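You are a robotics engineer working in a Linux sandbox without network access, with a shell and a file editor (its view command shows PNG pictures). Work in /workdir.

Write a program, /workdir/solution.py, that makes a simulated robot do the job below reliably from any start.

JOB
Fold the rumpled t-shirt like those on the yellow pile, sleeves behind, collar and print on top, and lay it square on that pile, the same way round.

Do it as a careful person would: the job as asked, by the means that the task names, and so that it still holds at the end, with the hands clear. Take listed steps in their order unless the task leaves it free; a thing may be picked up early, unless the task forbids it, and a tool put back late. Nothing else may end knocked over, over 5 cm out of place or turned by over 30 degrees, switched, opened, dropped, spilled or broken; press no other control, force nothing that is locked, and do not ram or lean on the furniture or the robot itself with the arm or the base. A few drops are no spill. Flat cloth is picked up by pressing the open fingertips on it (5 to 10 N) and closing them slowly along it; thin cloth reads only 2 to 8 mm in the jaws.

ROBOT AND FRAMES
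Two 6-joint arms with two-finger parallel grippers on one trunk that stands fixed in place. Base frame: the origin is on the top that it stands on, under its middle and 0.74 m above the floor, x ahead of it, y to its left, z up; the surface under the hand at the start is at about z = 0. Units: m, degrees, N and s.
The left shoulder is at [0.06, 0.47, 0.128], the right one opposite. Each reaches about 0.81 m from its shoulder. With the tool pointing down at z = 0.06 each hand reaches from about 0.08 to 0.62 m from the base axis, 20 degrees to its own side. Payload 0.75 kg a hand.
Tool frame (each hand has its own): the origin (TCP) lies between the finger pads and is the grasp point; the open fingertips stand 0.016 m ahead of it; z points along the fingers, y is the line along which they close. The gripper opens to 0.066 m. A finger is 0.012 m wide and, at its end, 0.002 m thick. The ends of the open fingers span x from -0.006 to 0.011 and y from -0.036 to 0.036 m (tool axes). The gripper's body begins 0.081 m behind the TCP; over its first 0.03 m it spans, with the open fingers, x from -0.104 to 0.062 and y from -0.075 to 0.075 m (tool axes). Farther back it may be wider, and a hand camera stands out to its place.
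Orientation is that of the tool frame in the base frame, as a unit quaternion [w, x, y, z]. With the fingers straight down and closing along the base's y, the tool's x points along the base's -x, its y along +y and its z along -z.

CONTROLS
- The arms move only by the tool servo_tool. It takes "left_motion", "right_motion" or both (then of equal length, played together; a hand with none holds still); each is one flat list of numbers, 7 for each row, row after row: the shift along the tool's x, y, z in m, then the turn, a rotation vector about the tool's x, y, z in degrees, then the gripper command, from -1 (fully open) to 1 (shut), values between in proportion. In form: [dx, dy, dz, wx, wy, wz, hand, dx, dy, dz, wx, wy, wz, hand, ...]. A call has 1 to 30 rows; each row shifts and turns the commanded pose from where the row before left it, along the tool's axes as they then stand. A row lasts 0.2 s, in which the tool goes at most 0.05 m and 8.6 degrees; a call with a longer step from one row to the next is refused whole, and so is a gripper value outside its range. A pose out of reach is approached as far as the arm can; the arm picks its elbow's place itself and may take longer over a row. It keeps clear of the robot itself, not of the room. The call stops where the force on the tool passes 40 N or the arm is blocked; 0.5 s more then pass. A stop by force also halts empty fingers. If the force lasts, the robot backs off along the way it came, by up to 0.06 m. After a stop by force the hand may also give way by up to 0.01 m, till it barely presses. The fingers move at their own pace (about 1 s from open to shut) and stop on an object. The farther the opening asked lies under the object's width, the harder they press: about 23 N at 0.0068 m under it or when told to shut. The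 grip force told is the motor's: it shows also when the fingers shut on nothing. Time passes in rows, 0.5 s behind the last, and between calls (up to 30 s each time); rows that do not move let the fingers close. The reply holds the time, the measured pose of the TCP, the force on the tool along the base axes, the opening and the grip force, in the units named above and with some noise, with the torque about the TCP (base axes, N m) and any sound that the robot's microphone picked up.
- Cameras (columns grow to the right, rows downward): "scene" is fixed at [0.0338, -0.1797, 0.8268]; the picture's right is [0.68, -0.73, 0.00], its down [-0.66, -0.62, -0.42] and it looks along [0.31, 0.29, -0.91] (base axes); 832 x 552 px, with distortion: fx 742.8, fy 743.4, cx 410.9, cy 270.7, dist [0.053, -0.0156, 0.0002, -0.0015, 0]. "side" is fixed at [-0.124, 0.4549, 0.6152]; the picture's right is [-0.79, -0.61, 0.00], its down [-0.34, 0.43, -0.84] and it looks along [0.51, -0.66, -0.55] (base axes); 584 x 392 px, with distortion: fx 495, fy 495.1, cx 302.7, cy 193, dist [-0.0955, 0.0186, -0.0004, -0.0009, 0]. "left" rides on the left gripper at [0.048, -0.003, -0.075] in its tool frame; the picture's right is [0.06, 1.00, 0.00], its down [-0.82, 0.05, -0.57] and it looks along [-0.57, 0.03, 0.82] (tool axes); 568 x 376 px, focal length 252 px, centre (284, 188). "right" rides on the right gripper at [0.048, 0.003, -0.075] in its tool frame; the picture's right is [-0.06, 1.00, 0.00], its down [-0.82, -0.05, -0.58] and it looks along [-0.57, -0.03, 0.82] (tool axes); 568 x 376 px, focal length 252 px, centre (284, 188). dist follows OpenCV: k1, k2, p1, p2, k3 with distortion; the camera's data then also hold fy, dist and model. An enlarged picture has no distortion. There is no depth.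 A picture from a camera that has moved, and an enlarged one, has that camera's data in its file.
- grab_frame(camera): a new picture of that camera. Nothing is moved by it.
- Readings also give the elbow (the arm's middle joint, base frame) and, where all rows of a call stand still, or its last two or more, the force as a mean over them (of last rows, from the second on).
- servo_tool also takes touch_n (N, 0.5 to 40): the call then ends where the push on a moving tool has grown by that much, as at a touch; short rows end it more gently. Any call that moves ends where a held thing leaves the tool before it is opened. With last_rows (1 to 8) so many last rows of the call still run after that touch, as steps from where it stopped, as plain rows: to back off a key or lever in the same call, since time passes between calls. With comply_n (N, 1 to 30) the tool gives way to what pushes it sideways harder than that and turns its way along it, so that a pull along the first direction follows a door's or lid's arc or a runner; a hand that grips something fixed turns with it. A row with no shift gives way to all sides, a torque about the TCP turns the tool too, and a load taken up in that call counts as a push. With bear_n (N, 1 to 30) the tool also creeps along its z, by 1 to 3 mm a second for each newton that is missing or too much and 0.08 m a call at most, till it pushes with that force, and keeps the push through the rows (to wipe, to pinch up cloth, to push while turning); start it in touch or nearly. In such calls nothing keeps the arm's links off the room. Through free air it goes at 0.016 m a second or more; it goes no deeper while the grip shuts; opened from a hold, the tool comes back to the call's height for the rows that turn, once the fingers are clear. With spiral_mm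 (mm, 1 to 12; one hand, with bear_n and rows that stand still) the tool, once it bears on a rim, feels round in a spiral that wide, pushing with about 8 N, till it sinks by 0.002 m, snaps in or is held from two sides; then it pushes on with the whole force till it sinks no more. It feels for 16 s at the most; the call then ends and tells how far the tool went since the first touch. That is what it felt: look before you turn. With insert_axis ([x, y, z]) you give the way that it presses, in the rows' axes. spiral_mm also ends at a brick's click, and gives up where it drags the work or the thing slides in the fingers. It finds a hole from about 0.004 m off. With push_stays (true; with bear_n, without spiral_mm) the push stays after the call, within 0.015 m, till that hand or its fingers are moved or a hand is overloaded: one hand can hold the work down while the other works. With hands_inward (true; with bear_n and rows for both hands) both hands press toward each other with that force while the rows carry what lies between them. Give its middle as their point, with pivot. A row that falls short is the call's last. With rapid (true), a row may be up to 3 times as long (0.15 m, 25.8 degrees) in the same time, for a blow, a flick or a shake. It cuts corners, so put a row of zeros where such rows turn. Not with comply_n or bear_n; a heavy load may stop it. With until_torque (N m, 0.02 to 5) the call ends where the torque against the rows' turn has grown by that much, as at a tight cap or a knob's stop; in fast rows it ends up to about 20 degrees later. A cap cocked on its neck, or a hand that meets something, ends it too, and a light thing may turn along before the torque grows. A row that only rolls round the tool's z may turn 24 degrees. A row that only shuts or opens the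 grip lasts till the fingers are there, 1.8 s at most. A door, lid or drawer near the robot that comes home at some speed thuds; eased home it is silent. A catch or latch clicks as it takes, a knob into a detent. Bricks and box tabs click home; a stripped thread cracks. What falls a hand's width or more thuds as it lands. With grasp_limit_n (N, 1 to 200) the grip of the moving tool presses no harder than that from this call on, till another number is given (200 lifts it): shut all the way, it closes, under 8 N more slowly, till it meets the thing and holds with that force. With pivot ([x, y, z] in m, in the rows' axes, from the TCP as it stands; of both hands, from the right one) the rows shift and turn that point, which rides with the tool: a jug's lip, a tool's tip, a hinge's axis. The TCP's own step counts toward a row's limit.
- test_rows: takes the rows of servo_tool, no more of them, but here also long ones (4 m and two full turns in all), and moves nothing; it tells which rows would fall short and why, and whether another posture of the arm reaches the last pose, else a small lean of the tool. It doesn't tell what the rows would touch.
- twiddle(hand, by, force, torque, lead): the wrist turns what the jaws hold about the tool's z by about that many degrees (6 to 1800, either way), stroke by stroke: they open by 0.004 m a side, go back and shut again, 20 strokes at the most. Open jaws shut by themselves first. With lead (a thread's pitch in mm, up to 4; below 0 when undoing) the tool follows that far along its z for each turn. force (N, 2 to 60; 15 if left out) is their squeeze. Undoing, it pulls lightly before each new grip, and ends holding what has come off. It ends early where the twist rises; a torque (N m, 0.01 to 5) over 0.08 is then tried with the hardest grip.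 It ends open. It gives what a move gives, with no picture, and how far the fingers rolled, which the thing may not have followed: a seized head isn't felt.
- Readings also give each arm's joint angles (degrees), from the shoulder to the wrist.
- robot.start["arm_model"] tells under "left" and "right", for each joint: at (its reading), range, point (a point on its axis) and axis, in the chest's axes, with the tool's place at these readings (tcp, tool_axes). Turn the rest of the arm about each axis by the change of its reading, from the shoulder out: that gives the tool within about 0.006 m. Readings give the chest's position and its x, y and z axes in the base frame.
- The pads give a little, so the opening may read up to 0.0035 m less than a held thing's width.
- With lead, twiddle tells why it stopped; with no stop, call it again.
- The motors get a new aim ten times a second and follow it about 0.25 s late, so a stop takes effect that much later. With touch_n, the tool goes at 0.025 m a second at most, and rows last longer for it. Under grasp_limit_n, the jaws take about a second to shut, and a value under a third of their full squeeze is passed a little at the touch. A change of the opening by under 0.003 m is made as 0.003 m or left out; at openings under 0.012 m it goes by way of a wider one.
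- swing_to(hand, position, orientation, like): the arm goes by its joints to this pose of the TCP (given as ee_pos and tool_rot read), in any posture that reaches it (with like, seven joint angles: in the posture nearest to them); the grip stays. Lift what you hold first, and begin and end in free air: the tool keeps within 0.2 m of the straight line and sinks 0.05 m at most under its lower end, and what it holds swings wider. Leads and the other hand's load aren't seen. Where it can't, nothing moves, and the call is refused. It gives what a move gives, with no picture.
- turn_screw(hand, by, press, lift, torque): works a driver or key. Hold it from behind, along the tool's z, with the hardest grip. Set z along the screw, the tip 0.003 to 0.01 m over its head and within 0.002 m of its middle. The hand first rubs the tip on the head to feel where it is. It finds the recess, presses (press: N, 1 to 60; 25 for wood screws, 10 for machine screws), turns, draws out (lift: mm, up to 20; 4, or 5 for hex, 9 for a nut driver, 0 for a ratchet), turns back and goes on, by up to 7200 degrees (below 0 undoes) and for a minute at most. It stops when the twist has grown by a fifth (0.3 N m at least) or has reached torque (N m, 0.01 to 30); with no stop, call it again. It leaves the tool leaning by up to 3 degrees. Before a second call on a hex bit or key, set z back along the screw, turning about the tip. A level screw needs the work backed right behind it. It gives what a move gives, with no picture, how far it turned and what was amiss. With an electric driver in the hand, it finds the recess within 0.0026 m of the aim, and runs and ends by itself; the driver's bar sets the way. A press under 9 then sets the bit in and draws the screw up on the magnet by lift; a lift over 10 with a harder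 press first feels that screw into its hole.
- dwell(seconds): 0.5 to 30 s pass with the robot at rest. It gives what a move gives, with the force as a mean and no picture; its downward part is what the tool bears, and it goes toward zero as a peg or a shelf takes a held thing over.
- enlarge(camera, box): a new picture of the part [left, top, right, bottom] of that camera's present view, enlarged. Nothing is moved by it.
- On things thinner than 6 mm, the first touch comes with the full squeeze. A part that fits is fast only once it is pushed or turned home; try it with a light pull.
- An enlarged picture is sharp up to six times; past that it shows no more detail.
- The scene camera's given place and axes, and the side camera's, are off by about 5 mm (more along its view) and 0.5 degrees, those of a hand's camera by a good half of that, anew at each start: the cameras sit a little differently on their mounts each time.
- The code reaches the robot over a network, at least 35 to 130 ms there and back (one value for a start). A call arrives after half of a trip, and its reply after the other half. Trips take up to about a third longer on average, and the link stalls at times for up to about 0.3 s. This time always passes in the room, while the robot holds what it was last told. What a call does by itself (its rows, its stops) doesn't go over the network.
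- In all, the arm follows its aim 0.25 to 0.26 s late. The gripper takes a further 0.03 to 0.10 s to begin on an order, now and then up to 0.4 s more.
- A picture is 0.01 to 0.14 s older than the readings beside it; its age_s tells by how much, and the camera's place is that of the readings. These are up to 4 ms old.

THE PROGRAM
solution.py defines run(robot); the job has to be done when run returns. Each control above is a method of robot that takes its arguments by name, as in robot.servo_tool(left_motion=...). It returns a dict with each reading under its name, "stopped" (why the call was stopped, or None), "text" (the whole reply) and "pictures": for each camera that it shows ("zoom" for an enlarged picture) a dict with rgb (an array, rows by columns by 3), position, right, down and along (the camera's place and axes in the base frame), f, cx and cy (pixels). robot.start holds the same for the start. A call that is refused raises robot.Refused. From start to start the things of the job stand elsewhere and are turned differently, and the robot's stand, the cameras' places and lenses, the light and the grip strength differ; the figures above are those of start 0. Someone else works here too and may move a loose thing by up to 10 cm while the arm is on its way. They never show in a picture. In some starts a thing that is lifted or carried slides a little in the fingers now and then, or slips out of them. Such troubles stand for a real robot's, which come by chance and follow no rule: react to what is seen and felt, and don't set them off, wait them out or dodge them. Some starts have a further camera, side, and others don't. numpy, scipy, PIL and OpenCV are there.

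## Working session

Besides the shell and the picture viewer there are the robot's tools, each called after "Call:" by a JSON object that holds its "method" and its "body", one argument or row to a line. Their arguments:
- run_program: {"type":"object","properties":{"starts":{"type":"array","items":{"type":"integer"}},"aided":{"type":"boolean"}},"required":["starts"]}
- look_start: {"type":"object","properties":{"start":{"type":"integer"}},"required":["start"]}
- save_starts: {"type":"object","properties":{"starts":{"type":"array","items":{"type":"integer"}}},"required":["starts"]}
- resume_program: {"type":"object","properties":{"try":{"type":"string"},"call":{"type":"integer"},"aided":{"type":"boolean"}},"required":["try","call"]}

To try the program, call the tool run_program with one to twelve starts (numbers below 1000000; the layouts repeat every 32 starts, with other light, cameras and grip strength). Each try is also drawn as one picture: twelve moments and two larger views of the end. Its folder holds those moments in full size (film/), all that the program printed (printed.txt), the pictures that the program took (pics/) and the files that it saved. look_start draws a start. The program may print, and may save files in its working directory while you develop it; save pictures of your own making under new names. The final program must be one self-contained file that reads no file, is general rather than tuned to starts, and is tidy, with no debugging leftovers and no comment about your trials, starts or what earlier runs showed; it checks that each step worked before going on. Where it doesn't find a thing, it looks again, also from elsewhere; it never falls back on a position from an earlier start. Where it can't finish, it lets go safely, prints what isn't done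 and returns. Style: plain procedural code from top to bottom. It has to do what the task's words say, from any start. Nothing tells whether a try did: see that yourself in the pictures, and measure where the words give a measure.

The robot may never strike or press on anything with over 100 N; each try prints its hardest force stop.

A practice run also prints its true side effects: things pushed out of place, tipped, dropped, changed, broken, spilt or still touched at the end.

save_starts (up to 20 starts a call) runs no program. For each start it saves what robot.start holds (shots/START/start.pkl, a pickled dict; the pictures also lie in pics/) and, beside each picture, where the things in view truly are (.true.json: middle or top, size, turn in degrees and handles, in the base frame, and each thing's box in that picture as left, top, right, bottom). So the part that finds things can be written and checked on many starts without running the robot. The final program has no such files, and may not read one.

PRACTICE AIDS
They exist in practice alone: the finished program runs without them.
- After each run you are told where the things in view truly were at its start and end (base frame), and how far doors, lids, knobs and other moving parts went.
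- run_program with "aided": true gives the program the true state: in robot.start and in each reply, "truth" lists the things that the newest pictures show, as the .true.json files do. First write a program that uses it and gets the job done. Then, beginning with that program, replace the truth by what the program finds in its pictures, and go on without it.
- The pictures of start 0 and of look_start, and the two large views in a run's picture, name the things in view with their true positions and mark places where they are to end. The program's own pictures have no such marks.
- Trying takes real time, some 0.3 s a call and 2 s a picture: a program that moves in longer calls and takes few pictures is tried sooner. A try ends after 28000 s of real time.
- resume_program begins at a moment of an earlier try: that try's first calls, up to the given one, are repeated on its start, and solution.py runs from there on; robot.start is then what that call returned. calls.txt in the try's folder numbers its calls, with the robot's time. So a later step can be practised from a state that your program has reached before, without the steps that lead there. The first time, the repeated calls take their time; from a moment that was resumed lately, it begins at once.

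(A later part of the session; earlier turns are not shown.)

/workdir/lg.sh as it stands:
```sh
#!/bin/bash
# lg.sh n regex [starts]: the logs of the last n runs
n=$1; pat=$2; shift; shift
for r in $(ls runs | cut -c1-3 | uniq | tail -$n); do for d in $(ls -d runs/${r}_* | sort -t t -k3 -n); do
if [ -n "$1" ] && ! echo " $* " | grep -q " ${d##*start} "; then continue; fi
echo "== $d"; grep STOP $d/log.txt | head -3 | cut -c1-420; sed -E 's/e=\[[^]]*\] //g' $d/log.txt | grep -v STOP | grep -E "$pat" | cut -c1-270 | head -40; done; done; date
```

Call:
{"method": "run_program", "body": {
  "starts": [1,2,4,6,7,13,22,30],
  "aided": true
}}

```text
start 1: the program ran to its end; ended at 230 s after 147 calls; force stops 0; side effects: none; picture: runs/071_start1/film.png
truly, at the start (base frame, m): yellow t-shirt middle [0.313, 0.096, 0.023], its own corners (two of the hem, then the upper outer ends) [[0.404, 0.09, 0.002], [0.353, 0.166, 0.015], [0.285, 0.197, 0.011], [0.318, -0.011, 0.001]], the middle of its top edge [0.22, 0.159, 0.015], 24% lying open; folded yellow t-shirt middle [0.303, -0.315, 0.051], turned -90.0 degrees; folded yellow t-shirt middle [0.303, -0.321, 0.03], turned -89.0 degrees; folded white t-shirt middle [0.323, 0.507, 0.071], turned -91.0 degrees; folded yellow t-shirt middle [0.308, -0.316, 0.01], turned -91.0 degrees; folded white t-shirt middle [0.324, 0.504, 0.05], turned -90.0 degrees; folded white t-shirt middle [0.322, 0.499, 0.03], turned -89.0 degrees; folded white t-shirt middle [0.328, 0.505, 0.01], turned -91.0 degrees
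truly, at the end (base frame, m): yellow t-shirt middle [0.312, -0.315, 0.082], its own corners (two of the hem, then the upper outer ends) [[0.351, -0.214, 0.056], [0.355, -0.386, 0.065], [0.333, -0.352, 0.082], [0.343, -0.31, 0.071]], the middle of its top edge [0.402, -0.323, 0.059], 25% lying open; folded white t-shirt middle [0.323, 0.507, 0.071], turned -91.0 degrees; folded white t-shirt middle [0.324, 0.504, 0.05], turned -90.0 degrees; folded yellow t-shirt middle [0.303, -0.315, 0.051], turned -90.0 degrees; folded white t-shirt middle [0.322, 0.499, 0.03], turned -89.0 degrees; folded yellow t-shirt middle [0.303, -0.321, 0.03], turned -89.0 degrees; folded white t-shirt middle [0.328, 0.505, 0.01], turned -91.0 degrees; folded yellow t-shirt middle [0.308, -0.316, 0.01], turned -91.0 degrees; caddy cross wall middle [0.455, -0.713, 0.037], turned 0.0 degrees; marker plate middle [0.335, -0.74, 0.008], turned -90.0 degrees; caddy cross wall middle [0.455, -0.751, 0.037], turned 0.0 degrees; pink memo block middle [0.245, -0.78, 0.039], turned -90.0 degrees; cross wall holder middle [0.455, -0.77, 0.008], turned -90.0 degrees

start 2: the program ran to its end; ended at 236 s after 134 calls; force stops 0; side effects: none; picture: runs/071_start2/film.png
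truly, at the start (base frame, m): yellow t-shirt middle [0.337, 0.16, 0.023], its own corners (two of the hem, then the upper outer ends) [[0.423, 0.192, 0.002], [0.345, 0.24, 0.015], [0.27, 0.24, 0.011], [0.386, 0.064, 0.001]], the middle of its top edge [0.226, 0.179, 0.015], 24% lying open; folded white t-shirt middle [0.323, 0.557, 0.071], turned -91.0 degrees; caddy cross wall middle [0.455, -0.663, 0.037], turned 0.0 degrees; folded white t-shirt middle [0.324, 0.554, 0.05], turned -90.0 degrees; folded yellow t-shirt middle [0.303, -0.265, 0.051], turned -90.0 degrees; folded white t-shirt middle [0.322, 0.549, 0.03], turned -89.0 degrees; folded yellow t-shirt middle [0.303, -0.271, 0.03], turned -89.0 degrees; caddy cross wall middle [0.455, -0.701, 0.037], turned 0.0 degrees; folded yellow t-shirt middle [0.308, -0.266, 0.01], turned -91.0 degrees; marker plate middle [0.335, -0.69, 0.008], turned -90.0 degrees; folded white t-shirt middle [0.328, 0.555, 0.01], turned -91.0 degrees; cross wall holder middle [0.455, -0.72, 0.008], turned -90.0 degrees; pink memo block middle [0.245, -0.73, 0.039], turned -90.0 degrees
truly, at the end (base frame, m): yellow t-shirt middle [0.28, -0.262, 0.078], its own corners (two of the hem, then the upper outer ends) [[0.36, -0.233, 0.072], [0.364, -0.322, 0.069], [0.319, -0.286, 0.081], [0.32, -0.249, 0.074]], the middle of its top edge [0.375, -0.264, 0.068], 24% lying open; folded white t-shirt middle [0.323, 0.557, 0.071], turned -91.0 degrees; folded white t-shirt middle [0.324, 0.554, 0.05], turned -90.0 degrees; folded yellow t-shirt middle [0.293, -0.259, 0.051], turned -90.0 degrees; folded white t-shirt middle [0.322, 0.549, 0.03], turned -89.0 degrees; folded yellow t-shirt middle [0.293, -0.266, 0.03], turned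 -89.0 degrees; folded white t-shirt middle [0.328, 0.555, 0.01], turned -91.0 degrees; folded yellow t-shirt middle [0.299, -0.26, 0.01], turned -91.0 degrees; caddy cross wall middle [0.455, -0.663, 0.037], turned 0.0 degrees; marker plate middle [0.335, -0.69, 0.008], turned -90.0 degrees; caddy cross wall middle [0.455, -0.701, 0.037], turned 0.0 degrees; pink memo block middle [0.245, -0.73, 0.039], turned -90.0 degrees; cross wall holder middle [0.455, -0.72, 0.008], turned -90.0 degrees

start 4: the program ran to its end; ended at 237 s after 135 calls; force stops 0; side effects: none; picture: runs/071_start4/film.png
truly, at the start (base frame, m): yellow t-shirt middle [0.261, 0.073, 0.023], its own corners (two of the hem, then the upper outer ends) [[0.343, 0.111, 0.002], [0.262, 0.153, 0.015], [0.187, 0.146, 0.011], [0.317, -0.019, 0.001]], the middle of its top edge [0.149, 0.082, 0.015], 24% lying open; folded white t-shirt middle [0.323, 0.507, 0.071], turned -91.0 degrees; folded white t-shirt middle [0.324, 0.504, 0.05], turned -90.0 degrees; folded white t-shirt middle [0.322, 0.499, 0.03], turned -89.0 degrees; folded white t-shirt middle [0.328, 0.505, 0.01], turned -91.0 degrees; folded yellow t-shirt middle [0.303, -0.315, 0.051], turned -90.0 degrees; folded yellow t-shirt middle [0.303, -0.321, 0.03], turned -89.0 degrees; folded yellow t-shirt middle [0.308, -0.316, 0.01], turned -91.0 degrees
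truly, at the end (base frame, m): yellow t-shirt middle [0.29, -0.321, 0.081], its own corners (two of the hem, then the upper outer ends) [[0.341, -0.287, 0.068], [0.367, -0.368, 0.062], [0.339, -0.333, 0.074], [0.316, -0.318, 0.072]], the middle of its top edge [0.371, -0.321, 0.072], 23% lying open; folded white t-shirt middle [0.323, 0.507, 0.071], turned -91.0 degrees; folded white t-shirt middle [0.324, 0.504, 0.05], turned -90.0 degrees; folded yellow t-shirt middle [0.301, -0.314, 0.051], turned -90.0 degrees; folded white t-shirt middle [0.322, 0.499, 0.03], turned -89.0 degrees; folded yellow t-shirt middle [0.301, -0.32, 0.03], turned -88.0 degrees; folded white t-shirt middle [0.328, 0.505, 0.01], turned -91.0 degrees; folded yellow t-shirt middle [0.306, -0.315, 0.01], turned -91.0 degrees; caddy cross wall middle [0.455, -0.713, 0.037], turned 0.0 degrees; marker plate middle [0.335, -0.74, 0.008], turned -90.0 degrees; caddy cross wall middle [0.455, -0.751, 0.037], turned 0.0 degrees; pink memo block middle [0.245, -0.78, 0.039], turned -90.0 degrees; cross wall holder middle [0.455, -0.77, 0.008], turned -90.0 degrees

start 6: the program ran to its end; ended at 219 s after 134 calls; force stops 0; side effects: none; picture: runs/071_start6/film.png
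truly, at the start (base frame, m): yellow t-shirt middle [0.313, 0.099, 0.023], its own corners (two of the hem, then the upper outer ends) [[0.398, 0.133, 0.002], [0.319, 0.18, 0.015], [0.244, 0.177, 0.011], [0.364, 0.005, 0.001]], the middle of its top edge [0.202, 0.115, 0.015], 24% lying open; folded white t-shirt middle [0.323, 0.457, 0.071], turned -91.0 degrees; folded white t-shirt middle [0.324, 0.454, 0.05], turned -90.0 degrees; folded yellow t-shirt middle [0.303, -0.365, 0.051], turned -90.0 degrees; folded white t-shirt middle [0.322, 0.449, 0.03], turned -89.0 degrees; folded yellow t-shirt middle [0.303, -0.371, 0.03], turned -89.0 degrees; folded yellow t-shirt middle [0.308, -0.366, 0.01], turned -91.0 degrees; folded white t-shirt middle [0.328, 0.455, 0.01], turned -91.0 degrees
truly, at the end (base frame, m): yellow t-shirt middle [0.281, -0.35, 0.078], its own corners (two of the hem, then the upper outer ends) [[0.345, -0.283, 0.069], [0.343, -0.385, 0.066], [0.316, -0.356, 0.078], [0.305, -0.312, 0.066]], the middle of its top edge [0.393, -0.363, 0.063], 28% lying open; folded white t-shirt middle [0.323, 0.457, 0.071], turned -91.0 degrees; folded white t-shirt middle [0.324, 0.454, 0.05], turned -90.0 degrees; folded yellow t-shirt middle [0.303, -0.365, 0.051], turned -90.0 degrees; folded white t-shirt middle [0.322, 0.449, 0.03], turned -89.0 degrees; folded yellow t-shirt middle [0.303, -0.371, 0.03], turned -89.0 degrees; folded white t-shirt middle [0.328, 0.455, 0.01], turned -91.0 degrees; folded yellow t-shirt middle [0.308, -0.366, 0.01], turned -91.0 degrees; caddy cross wall middle [0.455, -0.763, 0.037], turned 0.0 degrees; marker plate middle [0.335, -0.79, 0.008], turned -90.0 degrees

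start 7: the program ran to its end; ended at 213 s after 129 calls; force stops 0; side effects: none; picture: runs/071_start7/film.png
truly, at the start (base frame, m): yellow t-shirt middle [0.313, 0.035, 0.023], its own corners (two of the hem, then the upper outer ends) [[0.403, 0.046, 0.002], [0.339, 0.111, 0.015], [0.266, 0.128, 0.011], [0.338, -0.07, 0.001]], the middle of its top edge [0.21, 0.079, 0.015], 24% lying open; folded white t-shirt middle [0.273, 0.507, 0.071], turned -91.0 degrees; folded yellow t-shirt middle [0.253, -0.315, 0.051], turned -90.0 degrees; folded white t-shirt middle [0.274, 0.504, 0.05], turned -90.0 degrees; folded yellow t-shirt middle [0.253, -0.321, 0.03], turned -89.0 degrees; folded white t-shirt middle [0.272, 0.499, 0.03], turned -89.0 degrees; folded yellow t-shirt middle [0.258, -0.316, 0.01], turned -91.0 degrees; caddy cross wall middle [0.405, -0.713, 0.037], turned 0.0 degrees; folded white t-shirt middle [0.278, 0.505, 0.01], turned -91.0 degrees; caddy cross wall middle [0.405, -0.751, 0.037], turned 0.0 degrees; marker plate middle [0.285, -0.74, 0.008], turned -90.0 degrees; cross wall holder middle [0.405, -0.77, 0.008], turned -90.0 degrees; pink memo block middle [0.195, -0.78, 0.039], turned -90.0 degrees
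truly, at the end (base frame, m): yellow t-shirt middle [0.242, -0.329, 0.079], its own corners (two of the hem, then the upper outer ends) [[0.316, -0.286, 0.063], [0.312, -0.387, 0.075], [0.284, -0.349, 0.093], [0.303, -0.327, 0.083]], the middle of its top edge [0.315, -0.353, 0.07], 24% lying open; folded white t-shirt middle [0.273, 0.507, 0.071], turned -91.0 degrees; folded white t-shirt middle [0.274, 0.504, 0.05], turned -90.0 degrees; folded white t-shirt middle [0.272, 0.499, 0.03], turned -89.0 degrees; folded yellow t-shirt middle [0.252, -0.315, 0.051], turned -89.0 degrees; folded yellow t-shirt middle [0.252, -0.321, 0.03], turned -88.0 degrees; folded white t-shirt middle [0.278, 0.505, 0.01], turned -91.0 degrees; folded yellow t-shirt middle [0.257, -0.315, 0.01], turned -91.0 degrees; caddy cross wall middle [0.405, -0.713, 0.037], turned 0.0 degrees; caddy cross wall middle [0.405, -0.751, 0.037], turned 0.0 degrees; marker plate middle [0.285, -0.74, 0.008], turned -90.0 degrees; cross wall holder middle [0.405, -0.77, 0.008], turned -90.0 degrees; pink memo block middle [0.195, -0.78, 0.039], turned -90.0 degrees

start 13: the program ran to its end; ended at 230 s after 155 calls; force stops 0; side effects: none; picture: runs/071_start13/film.png
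truly, at the start (base frame, m): yellow t-shirt middle [0.321, 0.117, 0.023], its own corners (two of the hem, then the upper outer ends) [[0.394, 0.172, 0.002], [0.306, 0.197, 0.015], [0.234, 0.175, 0.011], [0.394, 0.039, 0.001]], the middle of its top edge [0.209, 0.105, 0.015], 24% lying open; folded white t-shirt middle [0.323, 0.507, 0.071], turned -91.0 degrees; folded white t-shirt middle [0.323, 0.504, 0.05], turned -90.0 degrees; folded white t-shirt middle [0.322, 0.499, 0.03], turned -89.0 degrees; folded yellow t-shirt middle [0.303, -0.315, 0.051], turned -90.0 degrees; folded white t-shirt middle [0.327, 0.506, 0.01], turned -91.0 degrees; folded yellow t-shirt middle [0.303, -0.321, 0.03], turned -89.0 degrees; folded yellow t-shirt middle [0.308, -0.315, 0.01], turned -91.0 degrees
truly, at the end (base frame, m): yellow t-shirt middle [0.276, -0.331, 0.08], its own corners (two of the hem, then the upper outer ends) [[0.375, -0.283, 0.071], [0.341, -0.376, 0.069], [0.265, -0.369, 0.077], [0.307, -0.32, 0.075]], the middle of its top edge [0.375, -0.347, 0.064], 24% lying open; folded white t-shirt middle [0.323, 0.507, 0.071], turned -91.0 degrees; folded white t-shirt middle [0.323, 0.504, 0.05], turned -90.0 degrees; folded yellow t-shirt middle [0.302, -0.315, 0.051], turned -90.0 degrees; folded white t-shirt middle [0.322, 0.499, 0.03], turned -89.0 degrees; folded yellow t-shirt middle [0.303, -0.321, 0.03], turned -89.0 degrees; folded white t-shirt middle [0.327, 0.506, 0.01], turned -91.0 degrees; folded yellow t-shirt middle [0.308, -0.315, 0.01], turned -91.0 degrees; caddy cross wall middle [0.455, -0.713, 0.037], turned 0.0 degrees; marker plate middle [0.335, -0.74, 0.008], turned -90.0 degrees; caddy cross wall middle [0.455, -0.751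, 0.037], turned 0.0 degrees; pink memo block middle [0.245, -0.78, 0.039], turned -90.0 degrees

start 22: the program ran to its end; ended at 249 s after 143 calls; force stops 0; side effects: none; picture: runs/071_start22/film.png
truly, at the start (base frame, m): yellow t-shirt middle [0.291, 0.158, 0.023], its own corners (two of the hem, then the upper outer ends) [[0.364, 0.212, 0.002], [0.276, 0.238, 0.015], [0.204, 0.217, 0.011], [0.364, 0.079, 0.001]], the middle of its top edge [0.179, 0.146, 0.015], 24% lying open; caddy cross wall middle [0.405, -0.663, 0.037], turned 0.0 degrees; caddy cross wall middle [0.405, -0.701, 0.037], turned 0.0 degrees; folded yellow t-shirt middle [0.253, -0.265, 0.051], turned -90.0 degrees; folded yellow t-shirt middle [0.253, -0.271, 0.03], turned -89.0 degrees; folded yellow t-shirt middle [0.258, -0.266, 0.01], turned -91.0 degrees; marker plate middle [0.285, -0.69, 0.008], turned -90.0 degrees; cross wall holder middle [0.405, -0.72, 0.008], turned -90.0 degrees; folded white t-shirt middle [0.273, 0.557, 0.071], turned -91.0 degrees; folded white t-shirt middle [0.274, 0.554, 0.05], turned -90.0 degrees; folded white t-shirt middle [0.272, 0.549, 0.03], turned -89.0 degrees; folded white t-shirt middle [0.278, 0.555, 0.01], turned -91.0 degrees
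truly, at the end (base frame, m): yellow t-shirt middle [0.224, -0.28, 0.077], its own corners (two of the hem, then the upper outer ends) [[0.32, -0.226, 0.068], [0.296, -0.346, 0.068], [0.246, -0.303, 0.084], [0.254, -0.27, 0.066]], the middle of its top edge [0.321, -0.309, 0.063], 25% lying open; folded white t-shirt middle [0.273, 0.557, 0.071], turned -91.0 degrees; folded white t-shirt middle [0.274, 0.554, 0.05], turned -90.0 degrees; folded yellow t-shirt middle [0.253, -0.265, 0.051], turned -90.0 degrees; folded white t-shirt middle [0.272, 0.549, 0.03], turned -89.0 degrees; folded yellow t-shirt middle [0.252, -0.271, 0.03], turned -89.0 degrees; folded white t-shirt middle [0.278, 0.555, 0.01], turned -91.0 degrees; folded yellow t-shirt middle [0.258, -0.265, 0.01], turned -92.0 degrees; caddy cross wall middle [0.405, -0.663, 0.037], turned 0.0 degrees; caddy cross wall middle [0.405, -0.701, 0.037], turned 0.0 degrees; marker plate middle [0.285, -0.69, 0.008], turned -90.0 degrees; cross wall holder middle [0.405, -0.72, 0.008], turned -90.0 degrees; pink memo block middle [0.195, -0.73, 0.039], turned -90.0 degrees

start 30: the program ran to its end; ended at 231 s after 131 calls; force stops 0; side effects: gift tee is still touched; picture: runs/071_start30/film.png
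truly, at the start (base frame, m): yellow t-shirt middle [0.333, 0.052, 0.023], its own corners (two of the hem, then the upper outer ends) [[0.423, 0.056, 0.002], [0.365, 0.126, 0.015], [0.293, 0.149, 0.011], [0.349, -0.054, 0.001]], the middle of its top edge [0.233, 0.104, 0.015], 24% lying open; folded yellow t-shirt middle [0.303, -0.315, 0.051], turned -90.0 degrees; folded yellow t-shirt middle [0.303, -0.321, 0.03], turned -89.0 degrees; folded white t-shirt middle [0.323, 0.507, 0.071], turned -91.0 degrees; folded yellow t-shirt middle [0.308, -0.316, 0.01], turned -91.0 degrees; folded white t-shirt middle [0.324, 0.504, 0.05], turned -90.0 degrees; folded white t-shirt middle [0.322, 0.499, 0.03], turned -89.0 degrees; folded white t-shirt middle [0.328, 0.505, 0.01], turned -91.0 degrees
truly, at the end (base frame, m): yellow t-shirt middle [0.201, -0.323, 0.043], its own corners (two of the hem, then the upper outer ends) [[0.343, -0.266, 0.08], [0.353, -0.38, 0.076], [0.179, -0.345, 0.043], [0.188, -0.324, 0.055]], the middle of its top edge [0.211, -0.326, 0.075], 29% lying open; folded white t-shirt middle [0.323, 0.507, 0.071], turned -91.0 degrees; folded white t-shirt middle [0.324, 0.504, 0.05], turned -90.0 degrees; folded yellow t-shirt middle [0.302, -0.315, 0.051], turned -90.0 degrees; folded white t-shirt middle [0.322, 0.499, 0.03], turned -89.0 degrees; folded yellow t-shirt middle [0.302, -0.321, 0.03], turned -89.0 degrees; folded white t-shirt middle [0.328, 0.505, 0.01], turned -91.0 degrees; folded yellow t-shirt middle [0.308, -0.315, 0.01], turned -91.0 degrees; caddy cross wall middle [0.455, -0.713, 0.037], turned 0.0 degrees; marker plate middle [0.335, -0.74, 0.008], turned -90.0 degrees; caddy cross wall middle [0.455, -0.751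, 0.037], turned 0.0 degrees; pink memo block middle [0.245, -0.78, 0.039], turned -90.0 degrees; cross wall holder middle [0.455, -0.77, 0.008], turned -90.0 degrees
```

```bash
cd /workdir && ./fin.py last 170; ./lg.sh 1 'strip|Setback:|packet|END|stroke' | sed -E 's/ (width|length)=[0-9.]*\}$/}/; s/ hem .* neck/ neck/; s/(stroke.*) corners.*/\1/' | cut -c1-200; for d in runs/071*; do echo $d $(grep pinch $d/log.txt | grep -o "gap=[0-9.]*" | cut -c5- | tr '\n' ' '); done
```

```text
== runs/071_start1
#77 strip [0.0807 -0.0977] [0.0891 -0.0932] [0.0900 -0.0861] [0.0853 -0.0808] -0.0235 0.3522
#118 packet {middlheading=-7.7652 length=0.1817 width=0.1966} -11.3731
#135 stroke neck [0.402, -0.323, 0.059] top 0.1150
#146 END neck [0.402, -0.323, 0.059] top 0.1130 corners [[0.242, -0.245], [0.223, -0.384], [0.412, -0.364], [0.407, -0.247]]
== runs/071_start2
#79 strip [0.0954 -0.0883] [0.0957 -0.0840] [0.0921 -0.0816] [0.0923 -0.0793] -0.0059 0.3858
#107 packet {middlheading=0.0000 length=0.1900 width=0.1860} 0.0000
#122 stroke neck [0.382, -0.267, 0.063] top 0.1180
#133 END neck [0.375, -0.264, 0.068] top 0.1070 corners [[0.208, -0.191], [0.193, -0.328], [0.365, -0.335], [0.353, -0.176]]
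== runs/071_start4
#79 strip [0.0801 -0.0932] [0.0848 -0.0921] [0.0796 -0.0893] [0.0785 -0.0805] -0.0077 0.3655
#107 packet {middlheading=10.4915 length=0.1842 width=0.1814} 11.3261
#123 stroke neck [0.372, -0.321, 0.071] top 0.1160
#134 END neck [0.371, -0.321, 0.072] top 0.1140 corners [[0.221, -0.394], [0.386, -0.398], [0.374, -0.266], [0.22, -0.242]]
== runs/071_start6
#79 strip [0.0924 -0.0924] [0.0849 -0.0939] [0.0825 -0.0942] [0.0802 -0.0905] -0.0057 0.3855
#106 packet {middlheading=3.4682 length=0.1926 width=0.1907} 3.8148
#122 stroke neck [0.398, -0.371, 0.063] top 0.1160
#133 END neck [0.393, -0.363, 0.063] top 0.1100 corners [[0.202, -0.285], [0.209, -0.434], [0.405, -0.411], [0.405, -0.319]]
== runs/071_start7
#74 strip [0.0866 -0.1009] [0.0885 -0.1004] [0.0879 -0.0937] [0.0808 -0.0848] -0.0039 0.3565
#101 packet {middlheading=11.1547 length=0.1850 width=0.1925} 11.3130
#117 stroke neck [0.317, -0.353, 0.07] top 0.1180
#128 END neck [0.315, -0.353, 0.07] top 0.1110 corners [[0.15, -0.389], [0.312, -0.417], [0.308, -0.241], [0.179, -0.247]]
== runs/071_start13
#88 strip [0.0894 -0.0847] [0.0808 -0.0853] [0.0785 -0.0836] [0.0802 -0.0938] -0.0047 0.3595
#125 packet {middlheading=-3.3019 length=0.1907 width=0.1935} -3.3522
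#143 stroke neck [0.378, -0.346, 0.064] top 0.1220
#154 END neck [0.375, -0.347, 0.064] top 0.1080 corners [[0.181, -0.381], [0.334, -0.42], [0.384, -0.273], [0.232, -0.246]]
== runs/071_start22
#74 strip [0.0874 -0.0872] [0.0895 -0.0871] [0.0827 -0.0835] [0.0759 -0.0828] -0.0119 0.3816
#115 packet {middlheading=7.6961 length=0.2001 width=0.1812} 8.1199
#131 stroke neck [0.324, -0.309, 0.063] top 0.1110
#142 END neck [0.321, -0.309, 0.063] top 0.1020 corners [[0.143, -0.34], [0.303, -0.376], [0.315, -0.215], [0.168, -0.188]]
== runs/071_start30
#75 strip [0.0888 -0.0953] [0.0926 -0.0882] [0.0916 -0.0776] [0.0993 -0.0641] -0.0331 0.3720
#103 packet {middlheading=11.3099 length=0.2118 width=0.1820} 11.6845
#119 stroke neck [0.351, -0.336, 0.075] top 0.1130
#130 END neck [0.211, -0.326, 0.075] top 0.0940 corners [[0.123, -0.269], [0.139, -0.399], [0.351, -0.39], [0.334, -0.243]]
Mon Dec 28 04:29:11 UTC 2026
runs/071_start1 0.0022 0.0022 0.003 0.0037 0.0019 0.0022 0.0026 0.0037 0.0026 0.0037 0.0019 0.0022 0.0019 0.0022 0.0067 0.007
runs/071_start13 0.0029 0.0016 0.0032 0.0043 0.0034 0.0021 0.0018 0.0022 0.004 0.0022 0.0027 0.0034 0.0016 0.0034 0.0075 0.0083
runs/071_start2 0.0032 0.0018 0.0022 0.0027 0.0034 0.0018 0.0022 0.005 0.0 0.0046 0.0019 0.003 0.003 0.0079 0.0081
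runs/071_start22 0.0035 0.0018 0.0022 0.0035 0.0018 0.0019 0.0024 0.0034 0.0027 0.0034 0.0 0.0019 0.0 0.0026 0.0043 0.007 0.0067
runs/071_start30 0.0018 0.0018 0.0026 0.0028 0.002 0.002 0.0022 0.0032 0.0022 0.0032 0.0024 0.0028 0.0086 0.0076
runs/071_start4 0.0034 0.0021 0.0042 0.0042 0.0026 0.0021 0.0026 0.0039 0.0034 0.0049 0.0026 0.0029 0.0083 0.0086
runs/071_start6 0.003 0.0018 0.0021 0.003 0.0035 0.0021 0.0023 0.0023 0.0023 0.0032 0.0028 0.0032 0.0069 0.0076
runs/071_start7 0.0042 0.0017 0.0042 0.0045 0.0025 0.0022 0.0017 0.0036 0.0025 0.0028 0.0031 0.0022 0.0076 0.0084
```

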